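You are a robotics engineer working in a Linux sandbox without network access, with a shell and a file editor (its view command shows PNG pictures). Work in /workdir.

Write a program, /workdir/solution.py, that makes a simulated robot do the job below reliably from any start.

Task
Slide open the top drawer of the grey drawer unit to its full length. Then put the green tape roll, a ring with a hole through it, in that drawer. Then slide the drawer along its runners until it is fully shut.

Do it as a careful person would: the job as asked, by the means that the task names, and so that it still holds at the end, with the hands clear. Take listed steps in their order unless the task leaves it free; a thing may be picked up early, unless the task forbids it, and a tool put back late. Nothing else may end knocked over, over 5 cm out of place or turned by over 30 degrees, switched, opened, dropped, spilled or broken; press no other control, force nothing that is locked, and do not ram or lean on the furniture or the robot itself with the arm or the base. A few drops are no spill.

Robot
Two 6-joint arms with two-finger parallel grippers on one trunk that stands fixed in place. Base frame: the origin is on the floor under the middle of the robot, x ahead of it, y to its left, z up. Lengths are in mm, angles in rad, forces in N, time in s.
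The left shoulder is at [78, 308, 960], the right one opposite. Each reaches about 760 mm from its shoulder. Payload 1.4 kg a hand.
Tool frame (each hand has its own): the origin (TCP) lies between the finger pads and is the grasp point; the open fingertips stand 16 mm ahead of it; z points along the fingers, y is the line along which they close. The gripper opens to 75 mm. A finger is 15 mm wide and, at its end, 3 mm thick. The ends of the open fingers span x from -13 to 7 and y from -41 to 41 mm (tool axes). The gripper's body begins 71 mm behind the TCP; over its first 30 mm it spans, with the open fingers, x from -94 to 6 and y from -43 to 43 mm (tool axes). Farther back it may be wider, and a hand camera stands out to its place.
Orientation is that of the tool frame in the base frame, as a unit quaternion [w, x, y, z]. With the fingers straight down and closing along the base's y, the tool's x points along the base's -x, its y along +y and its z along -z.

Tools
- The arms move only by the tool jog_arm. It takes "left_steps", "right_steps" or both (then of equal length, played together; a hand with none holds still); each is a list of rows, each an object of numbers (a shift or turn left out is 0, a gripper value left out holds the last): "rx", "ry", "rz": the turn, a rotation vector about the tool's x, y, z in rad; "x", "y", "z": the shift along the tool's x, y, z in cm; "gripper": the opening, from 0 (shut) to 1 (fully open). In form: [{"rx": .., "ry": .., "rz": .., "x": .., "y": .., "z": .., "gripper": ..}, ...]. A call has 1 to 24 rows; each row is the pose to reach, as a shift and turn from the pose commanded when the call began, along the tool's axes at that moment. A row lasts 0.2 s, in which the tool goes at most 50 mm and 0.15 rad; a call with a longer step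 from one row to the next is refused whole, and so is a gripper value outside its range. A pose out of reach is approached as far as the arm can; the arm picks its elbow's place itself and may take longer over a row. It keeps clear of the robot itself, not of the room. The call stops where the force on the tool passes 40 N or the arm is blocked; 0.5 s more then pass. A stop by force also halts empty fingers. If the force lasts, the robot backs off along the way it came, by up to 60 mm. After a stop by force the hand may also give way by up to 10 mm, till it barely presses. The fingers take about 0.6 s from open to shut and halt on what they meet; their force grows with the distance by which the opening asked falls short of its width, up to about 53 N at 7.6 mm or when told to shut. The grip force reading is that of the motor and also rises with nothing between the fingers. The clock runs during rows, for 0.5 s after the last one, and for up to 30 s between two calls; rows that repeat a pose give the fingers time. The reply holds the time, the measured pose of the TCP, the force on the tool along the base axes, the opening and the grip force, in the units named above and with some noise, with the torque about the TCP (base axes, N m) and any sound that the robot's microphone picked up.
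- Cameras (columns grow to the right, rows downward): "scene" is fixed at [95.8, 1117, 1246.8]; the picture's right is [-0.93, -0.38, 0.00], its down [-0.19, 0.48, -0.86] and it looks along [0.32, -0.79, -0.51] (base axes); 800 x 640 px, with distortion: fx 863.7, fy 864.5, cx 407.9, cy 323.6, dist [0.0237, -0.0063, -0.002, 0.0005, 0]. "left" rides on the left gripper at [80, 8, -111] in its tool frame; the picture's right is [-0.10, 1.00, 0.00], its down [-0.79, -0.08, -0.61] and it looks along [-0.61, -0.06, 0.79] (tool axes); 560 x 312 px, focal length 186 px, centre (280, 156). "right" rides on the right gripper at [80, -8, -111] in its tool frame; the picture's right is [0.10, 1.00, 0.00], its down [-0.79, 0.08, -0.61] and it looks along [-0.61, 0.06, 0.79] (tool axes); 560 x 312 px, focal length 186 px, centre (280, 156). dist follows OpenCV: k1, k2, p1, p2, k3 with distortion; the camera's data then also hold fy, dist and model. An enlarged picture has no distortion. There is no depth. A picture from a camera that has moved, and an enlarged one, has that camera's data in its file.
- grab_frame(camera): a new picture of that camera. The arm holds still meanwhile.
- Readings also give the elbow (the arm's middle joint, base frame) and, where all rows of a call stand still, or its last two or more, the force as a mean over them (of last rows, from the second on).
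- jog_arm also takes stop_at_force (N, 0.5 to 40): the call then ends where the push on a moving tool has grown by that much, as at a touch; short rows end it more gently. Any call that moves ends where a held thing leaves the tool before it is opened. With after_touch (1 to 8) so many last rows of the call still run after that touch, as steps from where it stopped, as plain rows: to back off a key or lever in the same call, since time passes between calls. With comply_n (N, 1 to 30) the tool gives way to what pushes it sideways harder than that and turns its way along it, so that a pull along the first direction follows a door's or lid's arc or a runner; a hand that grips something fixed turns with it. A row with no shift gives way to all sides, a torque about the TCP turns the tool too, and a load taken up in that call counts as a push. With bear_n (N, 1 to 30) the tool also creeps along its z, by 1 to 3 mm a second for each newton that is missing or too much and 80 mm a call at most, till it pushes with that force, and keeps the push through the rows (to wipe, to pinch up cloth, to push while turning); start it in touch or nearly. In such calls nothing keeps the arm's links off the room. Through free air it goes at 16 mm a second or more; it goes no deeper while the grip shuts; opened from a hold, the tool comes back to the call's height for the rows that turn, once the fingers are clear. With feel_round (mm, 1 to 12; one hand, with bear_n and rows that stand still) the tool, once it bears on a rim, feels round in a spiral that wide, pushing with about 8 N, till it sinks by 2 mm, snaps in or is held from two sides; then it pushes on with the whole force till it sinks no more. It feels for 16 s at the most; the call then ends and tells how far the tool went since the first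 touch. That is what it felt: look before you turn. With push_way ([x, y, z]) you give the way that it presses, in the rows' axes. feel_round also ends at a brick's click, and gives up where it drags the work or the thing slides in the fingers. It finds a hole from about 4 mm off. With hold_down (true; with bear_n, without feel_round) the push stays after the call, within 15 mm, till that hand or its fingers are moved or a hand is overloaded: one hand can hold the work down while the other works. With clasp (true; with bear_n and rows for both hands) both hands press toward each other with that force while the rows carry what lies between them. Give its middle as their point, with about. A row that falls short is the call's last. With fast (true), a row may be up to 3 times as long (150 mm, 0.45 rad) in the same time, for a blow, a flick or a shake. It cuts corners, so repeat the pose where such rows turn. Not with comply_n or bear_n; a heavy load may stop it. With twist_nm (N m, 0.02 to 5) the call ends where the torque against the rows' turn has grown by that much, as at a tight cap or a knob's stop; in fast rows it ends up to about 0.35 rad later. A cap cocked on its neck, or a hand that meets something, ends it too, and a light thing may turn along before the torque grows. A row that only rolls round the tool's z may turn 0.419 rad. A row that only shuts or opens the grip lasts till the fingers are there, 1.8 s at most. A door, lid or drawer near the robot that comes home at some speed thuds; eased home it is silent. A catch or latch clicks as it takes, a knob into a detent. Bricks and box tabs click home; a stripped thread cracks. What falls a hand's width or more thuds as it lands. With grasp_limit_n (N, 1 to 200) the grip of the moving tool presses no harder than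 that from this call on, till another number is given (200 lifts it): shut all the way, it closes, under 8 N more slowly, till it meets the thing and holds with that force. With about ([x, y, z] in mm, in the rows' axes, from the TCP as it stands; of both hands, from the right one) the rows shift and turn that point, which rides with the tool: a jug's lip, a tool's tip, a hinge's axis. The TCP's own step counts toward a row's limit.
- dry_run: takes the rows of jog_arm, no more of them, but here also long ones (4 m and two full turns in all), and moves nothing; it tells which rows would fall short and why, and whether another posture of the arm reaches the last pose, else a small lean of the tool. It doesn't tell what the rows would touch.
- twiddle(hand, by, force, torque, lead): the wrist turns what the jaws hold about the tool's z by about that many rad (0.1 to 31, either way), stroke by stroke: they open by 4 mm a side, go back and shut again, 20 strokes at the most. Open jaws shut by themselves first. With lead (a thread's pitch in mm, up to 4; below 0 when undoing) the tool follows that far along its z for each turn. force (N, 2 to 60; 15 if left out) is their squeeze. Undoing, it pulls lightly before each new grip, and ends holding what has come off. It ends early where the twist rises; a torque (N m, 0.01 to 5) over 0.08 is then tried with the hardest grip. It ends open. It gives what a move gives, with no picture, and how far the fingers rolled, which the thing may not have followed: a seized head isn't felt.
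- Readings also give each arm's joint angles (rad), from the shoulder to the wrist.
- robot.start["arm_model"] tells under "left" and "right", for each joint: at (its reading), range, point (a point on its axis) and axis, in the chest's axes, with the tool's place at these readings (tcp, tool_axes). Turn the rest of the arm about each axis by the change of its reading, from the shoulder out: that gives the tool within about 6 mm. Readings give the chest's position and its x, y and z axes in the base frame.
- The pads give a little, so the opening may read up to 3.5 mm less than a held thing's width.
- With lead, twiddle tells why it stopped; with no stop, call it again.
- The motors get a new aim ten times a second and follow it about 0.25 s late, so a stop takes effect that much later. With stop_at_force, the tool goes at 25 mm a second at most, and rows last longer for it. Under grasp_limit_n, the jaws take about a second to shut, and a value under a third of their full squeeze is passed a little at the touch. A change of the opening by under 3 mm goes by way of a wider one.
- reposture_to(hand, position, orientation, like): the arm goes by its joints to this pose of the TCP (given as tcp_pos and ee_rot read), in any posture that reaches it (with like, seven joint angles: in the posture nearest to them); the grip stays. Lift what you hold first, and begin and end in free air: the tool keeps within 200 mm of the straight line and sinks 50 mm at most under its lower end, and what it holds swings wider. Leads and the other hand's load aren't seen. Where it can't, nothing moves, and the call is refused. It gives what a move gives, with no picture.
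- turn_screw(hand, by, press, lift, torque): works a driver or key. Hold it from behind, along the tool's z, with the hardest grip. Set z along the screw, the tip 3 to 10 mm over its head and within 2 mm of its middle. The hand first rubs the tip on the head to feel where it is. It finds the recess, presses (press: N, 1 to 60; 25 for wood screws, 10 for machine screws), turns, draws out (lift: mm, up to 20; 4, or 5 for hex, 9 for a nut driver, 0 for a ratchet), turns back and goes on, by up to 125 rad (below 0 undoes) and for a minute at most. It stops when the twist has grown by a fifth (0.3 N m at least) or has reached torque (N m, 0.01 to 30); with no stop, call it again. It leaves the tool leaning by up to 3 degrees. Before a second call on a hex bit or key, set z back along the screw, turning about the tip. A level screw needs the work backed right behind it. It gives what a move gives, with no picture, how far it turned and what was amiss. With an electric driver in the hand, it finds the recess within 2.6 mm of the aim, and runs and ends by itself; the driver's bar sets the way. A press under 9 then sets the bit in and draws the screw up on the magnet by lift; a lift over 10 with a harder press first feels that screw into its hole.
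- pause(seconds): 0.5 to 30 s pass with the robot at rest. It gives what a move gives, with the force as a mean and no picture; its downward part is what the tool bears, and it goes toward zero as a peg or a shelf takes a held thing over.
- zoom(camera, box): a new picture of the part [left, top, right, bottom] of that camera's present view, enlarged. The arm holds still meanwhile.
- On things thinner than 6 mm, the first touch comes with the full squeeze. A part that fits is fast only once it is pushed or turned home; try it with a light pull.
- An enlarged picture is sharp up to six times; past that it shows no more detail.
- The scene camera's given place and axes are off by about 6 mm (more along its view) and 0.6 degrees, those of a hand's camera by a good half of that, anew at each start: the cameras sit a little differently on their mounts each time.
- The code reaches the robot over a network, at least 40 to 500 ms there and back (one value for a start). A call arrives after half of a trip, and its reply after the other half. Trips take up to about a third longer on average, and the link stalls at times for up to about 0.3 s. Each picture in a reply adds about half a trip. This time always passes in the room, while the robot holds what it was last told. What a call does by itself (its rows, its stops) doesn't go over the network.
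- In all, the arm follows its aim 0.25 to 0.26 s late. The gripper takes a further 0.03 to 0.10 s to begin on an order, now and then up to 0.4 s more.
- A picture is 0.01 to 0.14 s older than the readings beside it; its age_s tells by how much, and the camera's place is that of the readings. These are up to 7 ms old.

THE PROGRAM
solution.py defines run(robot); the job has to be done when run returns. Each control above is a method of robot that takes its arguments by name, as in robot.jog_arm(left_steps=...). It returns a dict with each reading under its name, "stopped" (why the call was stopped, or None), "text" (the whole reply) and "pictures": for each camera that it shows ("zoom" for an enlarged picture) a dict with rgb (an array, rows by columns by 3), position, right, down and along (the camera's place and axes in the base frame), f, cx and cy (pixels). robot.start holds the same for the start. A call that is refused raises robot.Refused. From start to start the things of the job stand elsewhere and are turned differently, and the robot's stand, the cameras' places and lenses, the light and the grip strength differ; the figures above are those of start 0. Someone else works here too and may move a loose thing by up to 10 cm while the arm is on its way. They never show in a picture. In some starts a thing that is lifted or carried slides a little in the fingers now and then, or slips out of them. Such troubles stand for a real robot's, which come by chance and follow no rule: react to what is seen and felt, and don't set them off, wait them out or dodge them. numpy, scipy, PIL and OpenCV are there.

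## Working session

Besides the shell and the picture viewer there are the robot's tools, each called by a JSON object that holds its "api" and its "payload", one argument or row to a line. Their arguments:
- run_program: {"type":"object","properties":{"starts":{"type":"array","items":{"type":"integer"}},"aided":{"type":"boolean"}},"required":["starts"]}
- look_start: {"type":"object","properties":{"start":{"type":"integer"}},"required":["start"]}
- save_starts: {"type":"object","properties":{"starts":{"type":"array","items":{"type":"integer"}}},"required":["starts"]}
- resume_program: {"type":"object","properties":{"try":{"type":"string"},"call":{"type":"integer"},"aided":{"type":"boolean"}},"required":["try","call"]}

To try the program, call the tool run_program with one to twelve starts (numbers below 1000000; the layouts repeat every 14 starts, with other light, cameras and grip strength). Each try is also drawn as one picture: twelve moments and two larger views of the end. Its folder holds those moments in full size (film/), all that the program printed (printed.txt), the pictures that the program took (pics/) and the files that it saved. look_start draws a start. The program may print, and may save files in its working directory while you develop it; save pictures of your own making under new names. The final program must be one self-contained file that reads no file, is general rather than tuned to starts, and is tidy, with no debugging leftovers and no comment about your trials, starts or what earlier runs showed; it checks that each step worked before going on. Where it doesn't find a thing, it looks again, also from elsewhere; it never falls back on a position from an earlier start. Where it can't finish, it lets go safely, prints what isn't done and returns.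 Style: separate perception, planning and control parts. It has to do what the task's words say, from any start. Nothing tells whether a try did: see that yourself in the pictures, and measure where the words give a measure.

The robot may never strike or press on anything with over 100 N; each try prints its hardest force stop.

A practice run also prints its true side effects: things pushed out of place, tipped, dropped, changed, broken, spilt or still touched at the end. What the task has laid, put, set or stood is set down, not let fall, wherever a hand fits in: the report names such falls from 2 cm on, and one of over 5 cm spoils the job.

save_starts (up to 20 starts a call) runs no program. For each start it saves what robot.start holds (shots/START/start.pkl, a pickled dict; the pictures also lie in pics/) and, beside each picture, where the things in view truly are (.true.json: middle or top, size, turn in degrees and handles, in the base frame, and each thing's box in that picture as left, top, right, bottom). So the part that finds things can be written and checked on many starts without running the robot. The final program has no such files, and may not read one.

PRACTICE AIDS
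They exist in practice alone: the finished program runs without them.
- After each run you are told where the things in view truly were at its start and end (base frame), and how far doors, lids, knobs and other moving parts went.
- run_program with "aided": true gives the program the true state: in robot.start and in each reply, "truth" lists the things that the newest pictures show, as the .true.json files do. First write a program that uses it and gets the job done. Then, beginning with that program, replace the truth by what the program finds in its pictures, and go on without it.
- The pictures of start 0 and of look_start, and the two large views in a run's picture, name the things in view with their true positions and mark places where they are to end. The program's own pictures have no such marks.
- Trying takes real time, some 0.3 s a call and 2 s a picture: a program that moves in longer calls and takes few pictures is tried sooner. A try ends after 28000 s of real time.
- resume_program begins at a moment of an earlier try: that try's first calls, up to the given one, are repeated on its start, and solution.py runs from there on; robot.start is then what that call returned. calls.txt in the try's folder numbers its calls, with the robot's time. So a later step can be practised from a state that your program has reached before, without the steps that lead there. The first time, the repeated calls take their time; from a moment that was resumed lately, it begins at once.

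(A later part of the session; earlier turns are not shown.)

```bash
cd /workdir && cat > dev/show.sh <<'EOF'
for d in "$@"; do echo "=== $d"; grep -E "^!!|\['|\[\"|dry|FIT None|stopped|blocked" $d/trace.txt | grep -v "heard: click'\]$" | sed 's/(the readings are.*//; s/approached as far as the arm can//' | cut -c1-220 | head -${N:-8}; grep FIT $d/trace.txt | awk '{printf "%s:%s/%s(%+.0f) ",$1,$4,$6,$8-$10} END{print ""}'; done
EOF
cat > dev/tr.sh <<'EOF'
# tr.sh run from to : trace lines between two call numbers
awk -v a=$2 -v b=$3 '$1+0>=a&&$1~/^[0-9]+$/{on=1} $1+0>b&&$1~/^[0-9]+$/{exit} on' /workdir/runs/$1*/trace.txt | sed 's/(the readings are.*//; s/approached as far as the arm can//; s/np.float64//g' | cut -c1-200
EOF
sh dev/tr.sh 013_start6 75 100; sh dev/tr.sh 013_start7 12 33; sh dev/tr.sh 013_start12 128 140
```

```text
75 t124 l 8 [63.9 -55.8 573. ] lag [-2.1 3.4 4.2] [0.1 -1. -0.5] F [-1 -1 -7] w 74.9 
>> locate_tape
76 TAPE (([34.2, -30.6, 493.7]), [0.05, -0.06, 1.0]) true (([28.3, -32.5, 500. ]), 0)
>> stroke -1
>> choose_hold -1
 left 5.0 320.0 [0. 172. 536.] [-0.39, 0.0, -0.92] [0.92, -0.0, -0.39] ((320.0),)
>> take_hold 320.0
78 t130 l 16 [336.9 175.2 592.2] lag [2.7 -1.5 -3. ] [-0.6 0.1 -0.1] F [-3 -7 5] w 51.9 
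79 t131 l 1 [340.7 171.8 586.5] lag [3.4 -1.3 -2.8] [-0.3 0.1 -0.1] F [0 1 1] w 51.9 
80 FIT score 100 share 0.69 open 429.0 true 434.5 chg [-0.4 2.5 -0.2] [-7. -7. 6.5 -0.1] yaw -134.9 mount [0.6 0.5 -2.6]
81 t133 l 3 [335.2 171.7 563.6] lag [-0.9 -1. -4.6] [-0.1 0.1 -0.1] F [-1 -5 4] w 51.9 
82 t134 l 1 [330.4 172.2 561.1] lag [-0.5 -1.2 -3.8] [-0.1 0.1 -0.1] F [-1 -4 4] w 51.9 
83 t135 l 4 [320.6 171.2 535.8] lag [-1.1 -0.4 -3.6] [-0. 0.2 -0.2] F [0 -5 5] w 51.9 
84 t137 l 1 [320.7 171.3 535.6] lag [-1.2 -0.5 -3.4] [-0.1 0.1 0.1] F [0 -2 4] w 12.1 
>> slide -1 315.0
85 t142 l 24 [91.4 170.8 534. ] lag [-7.2 -0. -1.8] [0.5 -0.3 0.1] F [6 -9 5] w 12.1 
86 t144 l 8 [15.7 170.7 533.8] lag [-9.9 0.1 -1.6] [0.7 -0.7 0.2] F [9 -7 5] w 12.1 
87 t146 l 2 [16.7 171.9 534.1] lag [-1.5 -1.2 -1.7] [0. -0.4 0.1] F [-3 8 0] w 12.0 
88 t147 l 1 [16.8 171.6 534. ] lag [-1.6 -0.9 -1.6] [0.2 -0.3 0.1] F [0 -1 0] w 51.7 
89 t148 l 4 [36.7 165.3 571. ] lag [-2.1 5.4 7.4] [0.7 -0.6 -0.4] F [-4 8 -6] w 51.7 
>> stroke -1
>> choose_hold -1
 left -25.0 255.0 [0. 0. 516.] [-0.34, 0.0, -0.94] [0.0, -1.0, -0.0] (None,)
>> take_hold
91 t154 l 22 [131.5 25.3 584.3] lag [10.3 -23.7 -15.3] [0.3 0.9 0.2] F [0 0 0] w 38.2 stopped in row 22 (left hand): the force on the tool passed its limit at 40 N 
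!! take_hold the left arm stopped in row 22 (left hand): the force on the tool passed its limit at 40 N 
!! stroke the left arm stopped in row 22 (left hand): the force on the tool passed its limit at 40 N 
>> stroke -1
>> choose_hold -1
 left -25.0 255.0 [0. 0. 516.] [-0.34, 0.0, -0.94] [0.0, -1.0, -0.0] (None,)
>> take_hold
93 t157 l 2 [133.1 23.3 582. ] lag [9.7 -23.3 -14.3] [3. 3.1 0. ] F [2 3 10] w 38.1 
94 t158 l 6 [132.3 27.6 585.7] lag [-0.2 -2.7 -2.5] [0.4 0.6 -0.2] F [1 -1 2] w 38.1 
!! take_hold the left arm did not reach its goal
!! stroke the left arm did not reach its goal
>> stroke -1
>> choose_hold -1
 left -25.0 255.0 [0. 0. 516.] [-0.34, 0.0, -0.94] [0.0, -1.0, -0.0] (None,)
>> take_hold
96 t161 l 2 [134.9 24.2 581.7] lag [7.6 -26.9 -16.4] [3.2 3.5 -0.2] F [4 5 11] w 38.0 
97 t162 l 6 [133.6 28.2 586. ] lag [0.3 -2.4 -3.1] [0.4 0.6 -0.3] F [1 0 0] w 37.9 
!! take_hold the left arm did not reach its goal
!! stroke the left arm did not reach its goal
>> stroke -1
>> choose_hold -1
 left -25.0 255.0 [0. 0. 516.] [-0.34, 0.0, -0.94] [0.0, -1.0, -0.0] (None,)
>> take_hold
99 t165 l 2 [135.9 23.9 581.9] lag [7.2 -26.3 -17.2] [3. 3.3 -0.3] F [5 5 9] w 37.9 
100 t166 l 6 [135.2 26.2 585.9] lag [-0.3 -0.6 -2.8] [0.3 0.3 -0.4] F [0 -3 2] w 37.8 
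!! take_hold the left arm did not reach its goal
!! stroke the left arm did not reach its goal
>> clear_hand
12 t24 r 4 [1.9 -0.2 515.1] lag [1.3 3.5 -5.2] [-0.6 0.1 -0.1] F [6 4 6] w 37.9 
13 t25 r 1 [0.9 -0.6 514.8] lag [2.3 3.8 -4.9] [-0.7 -0. 0.6] F [4 3 4] w 11.3 
>> slide 1 165.0
14 t30 r 22 [39.4 -4.2 514.8] lag [18.8 7.5 -4.9] [-3.6 1.9 0.9] F [-7 -3 -1] w 11.2 
15 t33 r 11 [148.1 -5.7 514.9] lag [17.8 9. -5. ] [-3.3 1.5 0.9] F [-7 -2 0] w 11.2 
16 t35 r 4 [146.8 -3.7 514.8] lag [1.9 -0.2 -3.6] [-0.7 -0.3 0.7] F [2 4 6] w 11.2 
17 t37 r 1 [146.6 -3.8 515.2] lag [2.1 -0.1 -4. ] [-0.6 -0.4 0.8] F [0 0 0] w 38.3 
18 t38 r 4 [173.1 1.4 551.9] lag [-3.3 -5.3 4.6] [0.8 -0.6 0.6] F [-3 -2 -7] w 38.3 
>> stroke 1
>> choose_hold 1
 right 5.0 220.0 [0. 172. 536.] [-0.39, 0.0, -0.92] [0.92, -0.0, -0.39] ((5.0),)
>> take_hold 5.0
20 t45 r 20 [26.9 171.9 587.6] lag [-1. -0.2 -2.1] [-0.4 -0.2 0.2] F [4 1 5] w 52.2 
21 FIT score 103 share 0.72 open 147.2 true 144.3 chg [-0.3 -0.5 -0.6] [0.8 -1.7 5. -0. ] yaw -179.7 mount [1.6 2. 0.6]
22 t47 r 3 [12.9 170.6 564.4] lag [2. 1.2 -4.7] [-0.3 0.1 -0.1] F [8 0 7] w 52.2 
23 t48 r 1 [11.1 171.3 564.1] lag [6.8 1.9 -7. ] [-0.3 0.5 -0.1] F [-1 0 1] w 52.2 
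24 t49 r 1 [16.8 172.1 560.9] lag [5.4 1.7 -5.9] [-0.3 0.3 -0.1] F [-1 0 2] w 52.2 
25 t50 r 4 [8.8 172.1 538.7] lag [1.6 1.6 -8.6] [0.1 0.2 -0. ] F [6 0 7] w 52.1 
26 t51 r 1 [10.6 172.2 539.5] lag [-4. 1.4 -12.1] [0.1 -1.5 -0. ] F [14 2 16] w 52.1 
27 t52 r 1 [12.9 172.3 541. ] lag [-11.4 1.2 -16.7] [0. -3.7 -0. ] F [22 3 24] w 52.1 
28 t53 r 1 [22.9 172.6 543.1] lag [-27.7 0.7 -22.8] [0.1 -7.2 0. ] F [-2 -1 0] w 52.3 stopped in row 1 (right hand): the force on the tool passed its limit at 40 N 
!! take_hold the right arm stopped in row 1 (right hand): the force on the tool passed its limit at 40 N 
!! stroke the right arm stopped in row 1 (right hand): the force on the tool passed its limit at 40 N 
>> stroke 1
>> choose_hold 1
 right 5.0 220.0 [0. 172. 536.] [-0.39, 0.0, -0.92] [0.92, -0.0, -0.39] ((5.0),)
>> take_hold 5.0
30 t56 r 2 [22.4 174.5 581.1] lag [4. -2.5 5.6] [0.1 1.4 -0.3] F [-5 -1 -6] w 52.3 
31 t56 r 1 [29.1 171.7 584.9] lag [1.3 -2.2 7.3] [0.1 1.1 0.2] F [-6 0 -6] w 52.3 
32 FIT score 106 share 0.75 open 147.6 true 144.3 chg [-0.2 -0.1 -0.1] [1.1 1.1 -0.7 0.4] yaw -179.5 mount [1.6 2. 0.6]
33 t59 r 3 [7.5 169.3 572.5] lag [9.7 0.5 -3.3] [0.4 2.4 -0.3] F [5 2 4] w 52.3 
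128 t222 r 1 [6.6 -1.2 515.2] lag [-2.1 4.9 -2.3] [0.3 0.2 -0.5] F [4 2 4] w 37.8 ['heard: click']
129 t223 r 4 [32.8 6.1 550. ] lag [-3.3 -2.4 6.2] [0.6 -0. 0.2] F [-6 -4 -6] w 37.8 
>> stroke -1
>> choose_hold -1
 right -25.0 155.0 [0. 0. 516.] [-0.77, 0.0, -0.64] [0.0, 1.0, -0.0] (None,)
>> take_hold
131 t226 r 4 [42.9 -6.8 564.5] lag [5.4 4.4 -6.9] [-0.7 0.7 -0.9] F [0 0 3] w 37.8 
132 t227 r 1 [54.7 1.4 549.5] lag [2.2 3. -5. ] [-0.1 0.4 -0.5] F [-1 0 2] w 37.8 
133 FIT score 128 share 0.87 open 0.4 true 0.6 chg [0.7 -0.4 -0.7] [-0. 9.4 4.7 -9.1] yaw 179.3 mount [-1.3 4. 3. ]
134 t230 r 4 [23. -0.7 536.2] lag [1.1 3.7 -7.3] [-0.8 0.1 -0.5] F [6 4 8] w 37.8 
135 t232 r 4 [-0.7 -0.5 514.7] lag [2.1 4.2 -6. ] [-0.7 0.1 -0.5] F [5 3 6] w 37.8 
136 t233 r 1 [-1.8 -0.3 515.2] lag [3.2 4. -6.5] [-0.9 0.2 -0.2] F [2 -1 4] w 11.6 
>> slide -1 75.37
137 t235 r 5 [-3.4 -0.7 514.5] lag [-7.2 4.4 -5.8] [-0.6 -2. -0. ] F [19 6 16] w 11.6 
138 t237 r 5 [-2.9 -0.2 515.8] lag [-19.7 3.9 -7.1] [-0.7 -4.3 -0.1] F [0 -1 1] w 11.6 stopped in row 5 (right hand): the force on the tool passed its limit at 40 N 
!! slide the right arm stopped in row 5 (right hand): the force on the tool passed its limit at 40 N 
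139 t238 r 1 [-2.8 -0.7 515.1] lag [-0.1 0.5 0.7] [0.1 0.2 0.1] F [2 0 2] w 37.5 
140 t240 r 4 [37.8 0.1 538.2] lag [-2.1 -4.1 9.2] [1.2 0.6 0.7] F [-3 0 -5] w 37.5 
!! stroke the right arm stopped in row 5 (right hand): the force on the tool passed its limit at 40 N 
>> stroke -1
>> choose_hold -1
 right -25.0 110.0 [0. 0. 516.] [-0.82, 0.0, -0.57] [0.0, -1.0, -0.0] (None,)
>> take_hold
```

```bash
cd /workdir && sh dev/tr.sh 013_start12 117 128; echo; sh dev/tr.sh 013_start7 33 68 | cut -c1-150; echo; sh dev/tr.sh 013_start7 104 130 | grep -A1 -E "choose_hold -|FIT|slide" | head -24
```

```text
117 t200 r 4 [85.5 169.4 579.3] lag [-1.5 -0.3 6.2] [0.2 -0.3 0. ] F [-6 0 -6] w 51.9 
>> stroke -1
>> choose_hold -1
 right 5.0 220.0 [0. 0. 516.] [-0.5, 0.0, -0.87] [0.0, 1.0, -0.0] (None,)
>> take_hold
119 t206 r 20 [222.4 -2.6 569.9] lag [0.5 2. -4.2] [0.4 0.4 -0.6] F [1 1 3] w 37.8 
120 t207 r 1 [222.6 0.6 563.5] lag [0.3 1.4 -4.1] [0.4 0.2 -0.5] F [2 1 5] w 37.8 
121 FIT score 102 share 0.82 open 206.1 true 202.6 chg [-1.3 -1.1 -0.1] [5.9 -7.1 1.5 11.1] yaw 179.1 mount [-1.3 4. 3. ]
122 t210 r 3 [220.8 -2.3 539.3] lag [-0.4 3.7 -3.1] [0.3 0.5 -0.1] F [1 1 4] w 37.8 
123 t211 r 4 [203.6 1.3 517.5] lag [2.1 2.3 -4.6] [-0.3 0. -0.2] F [1 0 4] w 37.8 
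124 t212 r 1 [205.6 0.6 515.7] lag [0.1 3.1 -2.8] [0.4 0.2 -0.1] F [0 -2 1] w 11.5 
>> slide -1 201.06
125 t217 r 19 [32.4 -2. 514.7] lag [-7.8 5.7 -1.8] [0.9 0. -0.3] F [4 -2 4] w 11.5 
126 t219 r 5 [19.6 -2.3 514.6] lag [-7. 6. -1.7] [1. -0.1 -0.3] F [7 1 6] w 12.3 
127 t220 r 4 [9. -2.4 514.4] lag [-4.5 6.1 -1.5] [0.6 0.2 -0.2] F [5 0 2] w 11.4 
128 t222 r 1 [6.6 -1.2 515.2] lag [-2.1 4.9 -2.3] [0.3 0.2 -0.5] F [4 2 4] w 37.8 ['heard: click']

33 t59 r 3 [7.5 169.3 572.5] lag [9.7 0.5 -3.3] [0.4 2.4 -0.3] F [5 2 4] w 52.3 
34 t60 r 2 [12.4 171. 562.8] lag [13.3 1.5 -4.3] [0.3 2.7 -0.2] F [0 0 2] w 52.3 
35 t61 r 1 [17. 171.3 560.7] lag [11.8 2.1 -3.1] [0.3 2.5 -0.2] F [-1 0 0] w 52.3 
36 t62 r 4 [5.5 171.5 537.7] lag [11.4 2.6 -4.8] [0.3 2.8 -0.1] F [9 1 8] w 52.3 
37 t64 r 1 [6.2 174.6 537.9] lag [10.6 -0.5 -5. ] [-0.3 2.2 0.2] F [7 2 7] w 11.9 
>> slide 1 215.0
38 t68 r 21 [181.8 170.3 536.1] lag [39.4 3.8 -3.2] [0. 7. 0.2] F [-6 0 3] w 11.9 
39 t70 r 6 [164.2 170.4 536.1] lag [24.1 0.9 -2. ] [-0.2 5.8 0.2] F [6 2 10] w 11.9 
40 t71 r 1 [175. 171.2 530.6] lag [13.3 0.1 3.5] [0.1 3.2 0.4] F [1 1 2] w 52.0 
41 t73 r 4 [205.3 173.1 568.6] lag [2.4 -1.8 11.6] [-0.1 1.2 0.3] F [0 1 -3] w 52.0 
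42 t74 r 1 [194.4 170.7 578.3] lag [2.5 -1.4 9.9] [0. 1.7 0.2] F [2 1 -4] w 52.0 
>> stroke 1
>> choose_hold 1
 right 95.0 385.0 [0. 172. 536.] [0.2, -0.0, -0.98] [0.98, -0.0, 0.2] ((95.0),)
>> take_hold 95.0
44 t77 r 6 [81.1 170.9 592.2] lag [8.3 1.4 -0.7] [-0.1 2.7 0.1] F [7 1 5] w 52.0 
45 FIT score 62 share 0.66 open 323.1 true 300.0 chg [1.4 1.9 -0.4] [-9.7 -1.6 -4.5 0. ] yaw -179.3 mount [1.6 2. 0.6]
46 t79 r 3 [85.1 171.7 562.9] lag [12.6 1.7 -0.1] [-0.3 2.8 0. ] F [7 1 5] w 52.0 
47 t80 r 1 [94.8 173.8 558.5] lag [7.3 -0. 4.8] [-0.5 1.8 -0. ] F [-4 0 -1] w 52.0 
48 t81 r 1 [93.8 173.3 561. ] lag [3.5 -1.2 6.8] [-0.4 1.5 0.1] F [1 0 0] w 52.0 
49 t82 r 1 [85.6 172.1 565.7] lag [8.2 -1. 4. ] [-0.3 2.3 0.1] F [-1 1 -2] w 52.0 
50 t82 r 1 [86.4 171.9 564.9] lag [10.2 -0.8 3.2] [-0.4 2.3 0.1] F [-3 0 -1] w 52.0 
51 t84 r 4 [95. 172.4 540.1] lag [10.2 -1.2 -0.8] [-0.5 2. 0.2] F [4 1 3] w 52.0 
52 t85 r 1 [95. 172.3 535.1] lag [10.2 -1.5 0.1] [-0.4 2.1 0.2] F [5 1 4] w 52.0 
53 t86 r 1 [93.4 171.4 533.9] lag [11.8 -0.6 1.3] [-0.2 2.3 0.4] F [-4 -1 -1] w 11.8 
>> slide 1 290.0
54 t89 r 9 [158.6 169.8 532.7] lag [32. 1. 2.5] [-0.3 5.5 0.5] F [-6 -1 1] w 11.8 
55 t90 r 3 [177.2 169.3 532.6] lag [33.6 1.5 2.6] [-0.2 5.6 0.5] F [-5 -1 3] w 11.8 
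56 t92 r 5 [189.5 169.4 532.4] lag [33.3 1.4 2.8] [-0.3 5.3 0.6] F [-5 0 3] w 11.8 
57 t93 r 5 [200.9 169.6 532.4] lag [33.9 1.2 2.8] [-0.3 5.3 0.6] F [-7 -1 4] w 11.8 
58 t95 r 5 [213.2 169.3 532.5] lag [33.6 1.5 2.7] [-0.3 5.3 0.6] F [-5 1 6] w 11.8 
59 t97 r 5 [223.3 169.2 532.4] lag [35.5 1.6 2.8] [-0.3 5.3 0.6] F [-6 -1 8] w 11.8 
60 t98 r 5 [231.2 169. 532.5] lag [39.6 1.8 2.7] [-0.3 5.8 0.6] F [-8 1 6] w 11.8 
61 t100 r 5 [232.6 168.7 532. ] lag [50.2 2.1 3.2] [-0.3 7.7 0.6] F [-8 2 9] w 11.8 
62 t102 r 5 [233.4 168. 531.6] lag [61.4 2.8 3.6] [-0.4 9.7 0.6] F [-10 2 11] w 11.8 
63 t104 r 9 [227.4 168.9 532.2] lag [14.2 -1.2 0.5] [-0.2 2.4 0.6] F [4 3 10] w 11.9 
64 t105 r 1 [231.2 169.9 527.2] lag [10.4 -2.1 5.5] [-0.3 2.3 0.4] F [2 1 2] w 52.1 
65 t107 r 4 [227.2 170.3 570. ] lag [4.6 -2.6 11.7] [-0.4 1.8 0.1] F [-2 -1 -5] w 52.1 
>> look_into_drawer 0.55
67 t111 r 16 [220.9 53.1 714.9] lag [-0.9 -2.7 12.1] [-1.4 -0.5 -0.9] F [0 0 -1] w 0.0 
68 t112 r 1 [215.1 51.4 721.4] lag [-3.2 -2.8 13.4] [-1.2 -0.8 -0.6] F [1 0 -2] w 0.0 

108 FIT score 74 share 0.74 open 434.6 true 433.0 chg [-0.2 1.1 0.7] [8.3 4.8 -2.8 0. ] yaw -179.5 mount [1.8 1.9 0.9]
109 t169 r 1 [74.4 36.6 528.9] lag [8.4 0.8 1.6] [-0. 2. 0.5] F [5 2 5] w 60.3 
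--
>> choose_hold -1
 right 70.0 330.0 [0. 172. 536.] [-0.0, 0.0, -1.0] [1.0, -0.0, -0.0] ((330.0),)
--
118 FIT score 109 share 0.72 open 435.5 true 433.0 chg [2.8 0.9 -1.3] [-12.6 -4.5 11.1 0.9] yaw -179.7 mount [1.7 1.7 0.7]
119 t183 r 4 [325.2 171.1 567. ] lag [8.4 0.4 10. ] [-0.5 2. 0.1] F [-1 0 3] w 52.1 
--
>> slide -1 260.0
123 t192 r 24 [129.5 173.2 535.9] lag [-22.5 -0.9 11.1] [-1.2 -2.7 0.3] F [9 -2 0] w 12.2 
--
>> choose_hold -1
!! choose_hold no hold on the drawer is in reach
--
>> choose_hold -1
!! choose_hold no hold on the drawer is in reach
--
>> choose_hold -1
!! choose_hold no hold on the drawer is in reach
--
>> choose_hold -1
!! choose_hold no hold on the drawer is in reach
```

```bash
cd /workdir && sh dev/tr.sh 013_start11 38 52 | cut -c1-170; sh dev/tr.sh 013_start2 68 104 | grep -E ">>|TAPE|FIT|hook|grasp|HELD" | cut -c1-150;  sh dev/tr.sh 013_start0 54 70 | grep -E ">>|TAPE|FIT|hook|grasp|HELD" | cut -c1-150
```

```text
38 t69 l 5 [120.6 -171.3 535.5] lag [11.2 -2.1 -2.1] [-0. 1.2 0.1] F [-5 -1 3] w 11.8 
39 t70 l 5 [131.7 -171.4 535.8] lag [12.1 -2. -2.4] [0. 1.3 0.1] F [-5 -1 3] w 11.8 
40 t72 l 5 [142.1 -171.2 535.5] lag [13.7 -2.2 -2.1] [-0.1 1.6 0.1] F [-6 -2 4] w 11.8 
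41 t74 l 5 [155.2 -170.9 535.7] lag [12.7 -2.6 -2.3] [-0.1 1.7 0.1] F [-7 -2 4] w 11.8 
42 t76 l 5 [159. -170.5 535.3] lag [20.8 -3. -1.9] [-0.3 2.8 0. ] F [-11 -5 8] w 11.8 
43 t77 l 5 [160.4 -169.6 535.3] lag [31.4 -3.8 -1.9] [-0.3 4.9 0.2] F [-14 -9 12] w 11.9 
44 t79 l 5 [161.7 -168.8 535.4] lag [42.1 -4.6 -2. ] [0.2 7.8 0.2] F [-17 -9 16] w 12.0 
45 t81 l 5 [163. -167.3 535.4] lag [52.8 -6.1 -2. ] [0.8 10.5 0.3] F [-19 -10 21] w 12.6 
46 t82 l 5 [164.7 -166.1 535.1] lag [63.1 -7.3 -1.7] [1.1 13.8 0.6] F [-21 -11 25] w 12.7 
47 t85 l 11 [157.3 -169.2 533.3] lag [7.5 3. 0.6] [1. 2.6 0.3] F [2 -3 5] w 12.2 
48 t87 l 1 [158.1 -170.7 533.8] lag [6.7 4.5 0.1] [1.2 2.7 0.5] F [1 -1 1] w 52.3 ["left hand out of reach, : row 1 (row 1: the arm can't take that pose from this posture
49 t88 l 4 [158.1 -167.8 580.3] lag [-3.2 1.6 2.6] [1.1 2.8 0.4] F [1 0 -4] w 52.3 
>> look_into_drawer 0.55
51 t93 l 19 [221.6 -50.8 715.2] lag [-9.6 -0.1 7.4] [2.3 -1.8 1.2] F [-1 2 -3] w 0.1 
52 t94 l 1 [216.1 -49.3 721.7] lag [-12.9 -2.1 8.3] [2.4 -1.4 0.8] F [1 3 -3] w 0.1 
68 TAPE None true (([-367., -87., 609.]), 0) (([82.7, -60.1, 500. ]), 0)
69 TAPE (([-382.9, -79.8, 590.8]), [0.07, 0.0, 1.0]) true (([-367., -87., 609.]), 0) (([82.7, -60.1, 500. ]), 0)
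>> pick
>> drag_nearer 18.0
 hook left [-373.6 -80.3 632.3] lean 35 az -106
73 FIT score 33 share 0.91 open 410.1 true 414.4 chg [-1.2 -2.1 2. ] [10.1 -11.8 -9.6 0. ] yaw -134.8 mount [0.9 6.7 -4.3]
74 TAPE (([-374.1, -82.8, 612.7]), [0.1, 0.01, 0.99]) true (([-367., -87., 609.]), 0)
77 TAPE (([-446.3, -111. , 607.9]), [0.05, 0.04, 1.0]) true (([-431.3, -114.6, 609. ]), 0)
>> locate_tape
80 TAPE (([-443.3, -106.8, 611.4]), [0.08, 0.02, 1.0]) true (([-431.3, -114.6, 609. ]), 0)
>> pick
>> drag_nearer 18.0
 hook left [-430.6 -107.7 629. ] lean 52 az -103
84 FIT score 26 share 0.86 open 410.1 true 414.4 chg [-1.4 -1. 1.3] [6.7 -8.9 -7.9 0. ] yaw -134.8 mount [0.9 6.7 -4.3]
85 TAPE (([-441.9, -110.8, 611. ]), [0.08, -0.03, 1.0]) true (([-431.3, -114.6, 609. ]), 0)
89 TAPE (([-440.9, -112.9, 610.3]), [0.08, -0.02, 1.0]) true (([-431.3, -114.6, 609. ]), 0)
>> locate_tape
96 TAPE (([-358.7, -129.3, 611.1]), [0.08, -0.01, 1.0]) true (([-349.3, -134.4, 609. ]), 0)
>> pick
 grasp left [-352.6 -131.3 621.1] lean 35 az 162
100 FIT score 27 share 0.82 open 410.1 true 414.4 chg [-1.5 -1. 1.7] [1.7 -5.4 -4.4 0. ] yaw -134.8 mount [0.8 6.7 -4.4]
101 TAPE (([-355. , -125.4, 610.6]), [0.05, -0.06, 1.0]) true (([-349.3, -134.4, 609. ]), 0)
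103 TAPE (([-354.8, -128. , 609.9]), [0.04, -0.05, 1.0]) true (([-349.3, -134.4, 609. ]), 0)
54 TAPE None true (([-215.7, -171.8, 609. ]), 0) (([154.1, -8.5, 500. ]), 0)
55 TAPE (([-211.7, -152. , 590.5]), [-0.01, -0.04, 1.0]) true (([-215.7, -171.8, 609. ]), 0) (([154.1, -8.5, 500. ]), 0)
>> pick
 grasp left [-208.2 -153.2 621.3] lean 15 az 161
58 FIT score 19 share 0.69 open 455.0 true 455.0 chg [-2.6 2.2 0.3] [-2.8 -11.4 -5.9 0. ] yaw -134.0 mount [-2.1 3.2 2.6]
59 TAPE (([-208.4, -154.4, 602.1]), [0.09, -0.06, 0.99]) true (([-215.7, -171.8, 609. ]), 0)
61 TAPE (([-140. , -91.6, 604.4]), [-0.05, -0.19, 0.98]) true (([-147.1, -108.9, 609. ]), 0)
>> locate_tape
64 TAPE (([-139. , -89.7, 605. ]), [0.05, -0.15, 0.99]) true (([-147.1, -108.9, 609. ]), 0)
>> pick
 grasp left [-137.9 -88.8 620. ] lean 0 az -139
68 FIT score 33 share 0.77 open 455.0 true 455.0 chg [-2.8 0.6 0.4] [-9.5 -15.2 2.5 0. ] yaw -134.0 mount [-2.3 3.2 2.5]
69 TAPE (([-135.8, -91.5, 606.2]), [0.09, 0.03, 1.0]) true (([-147.1, -108.9, 609. ]), 0)
```

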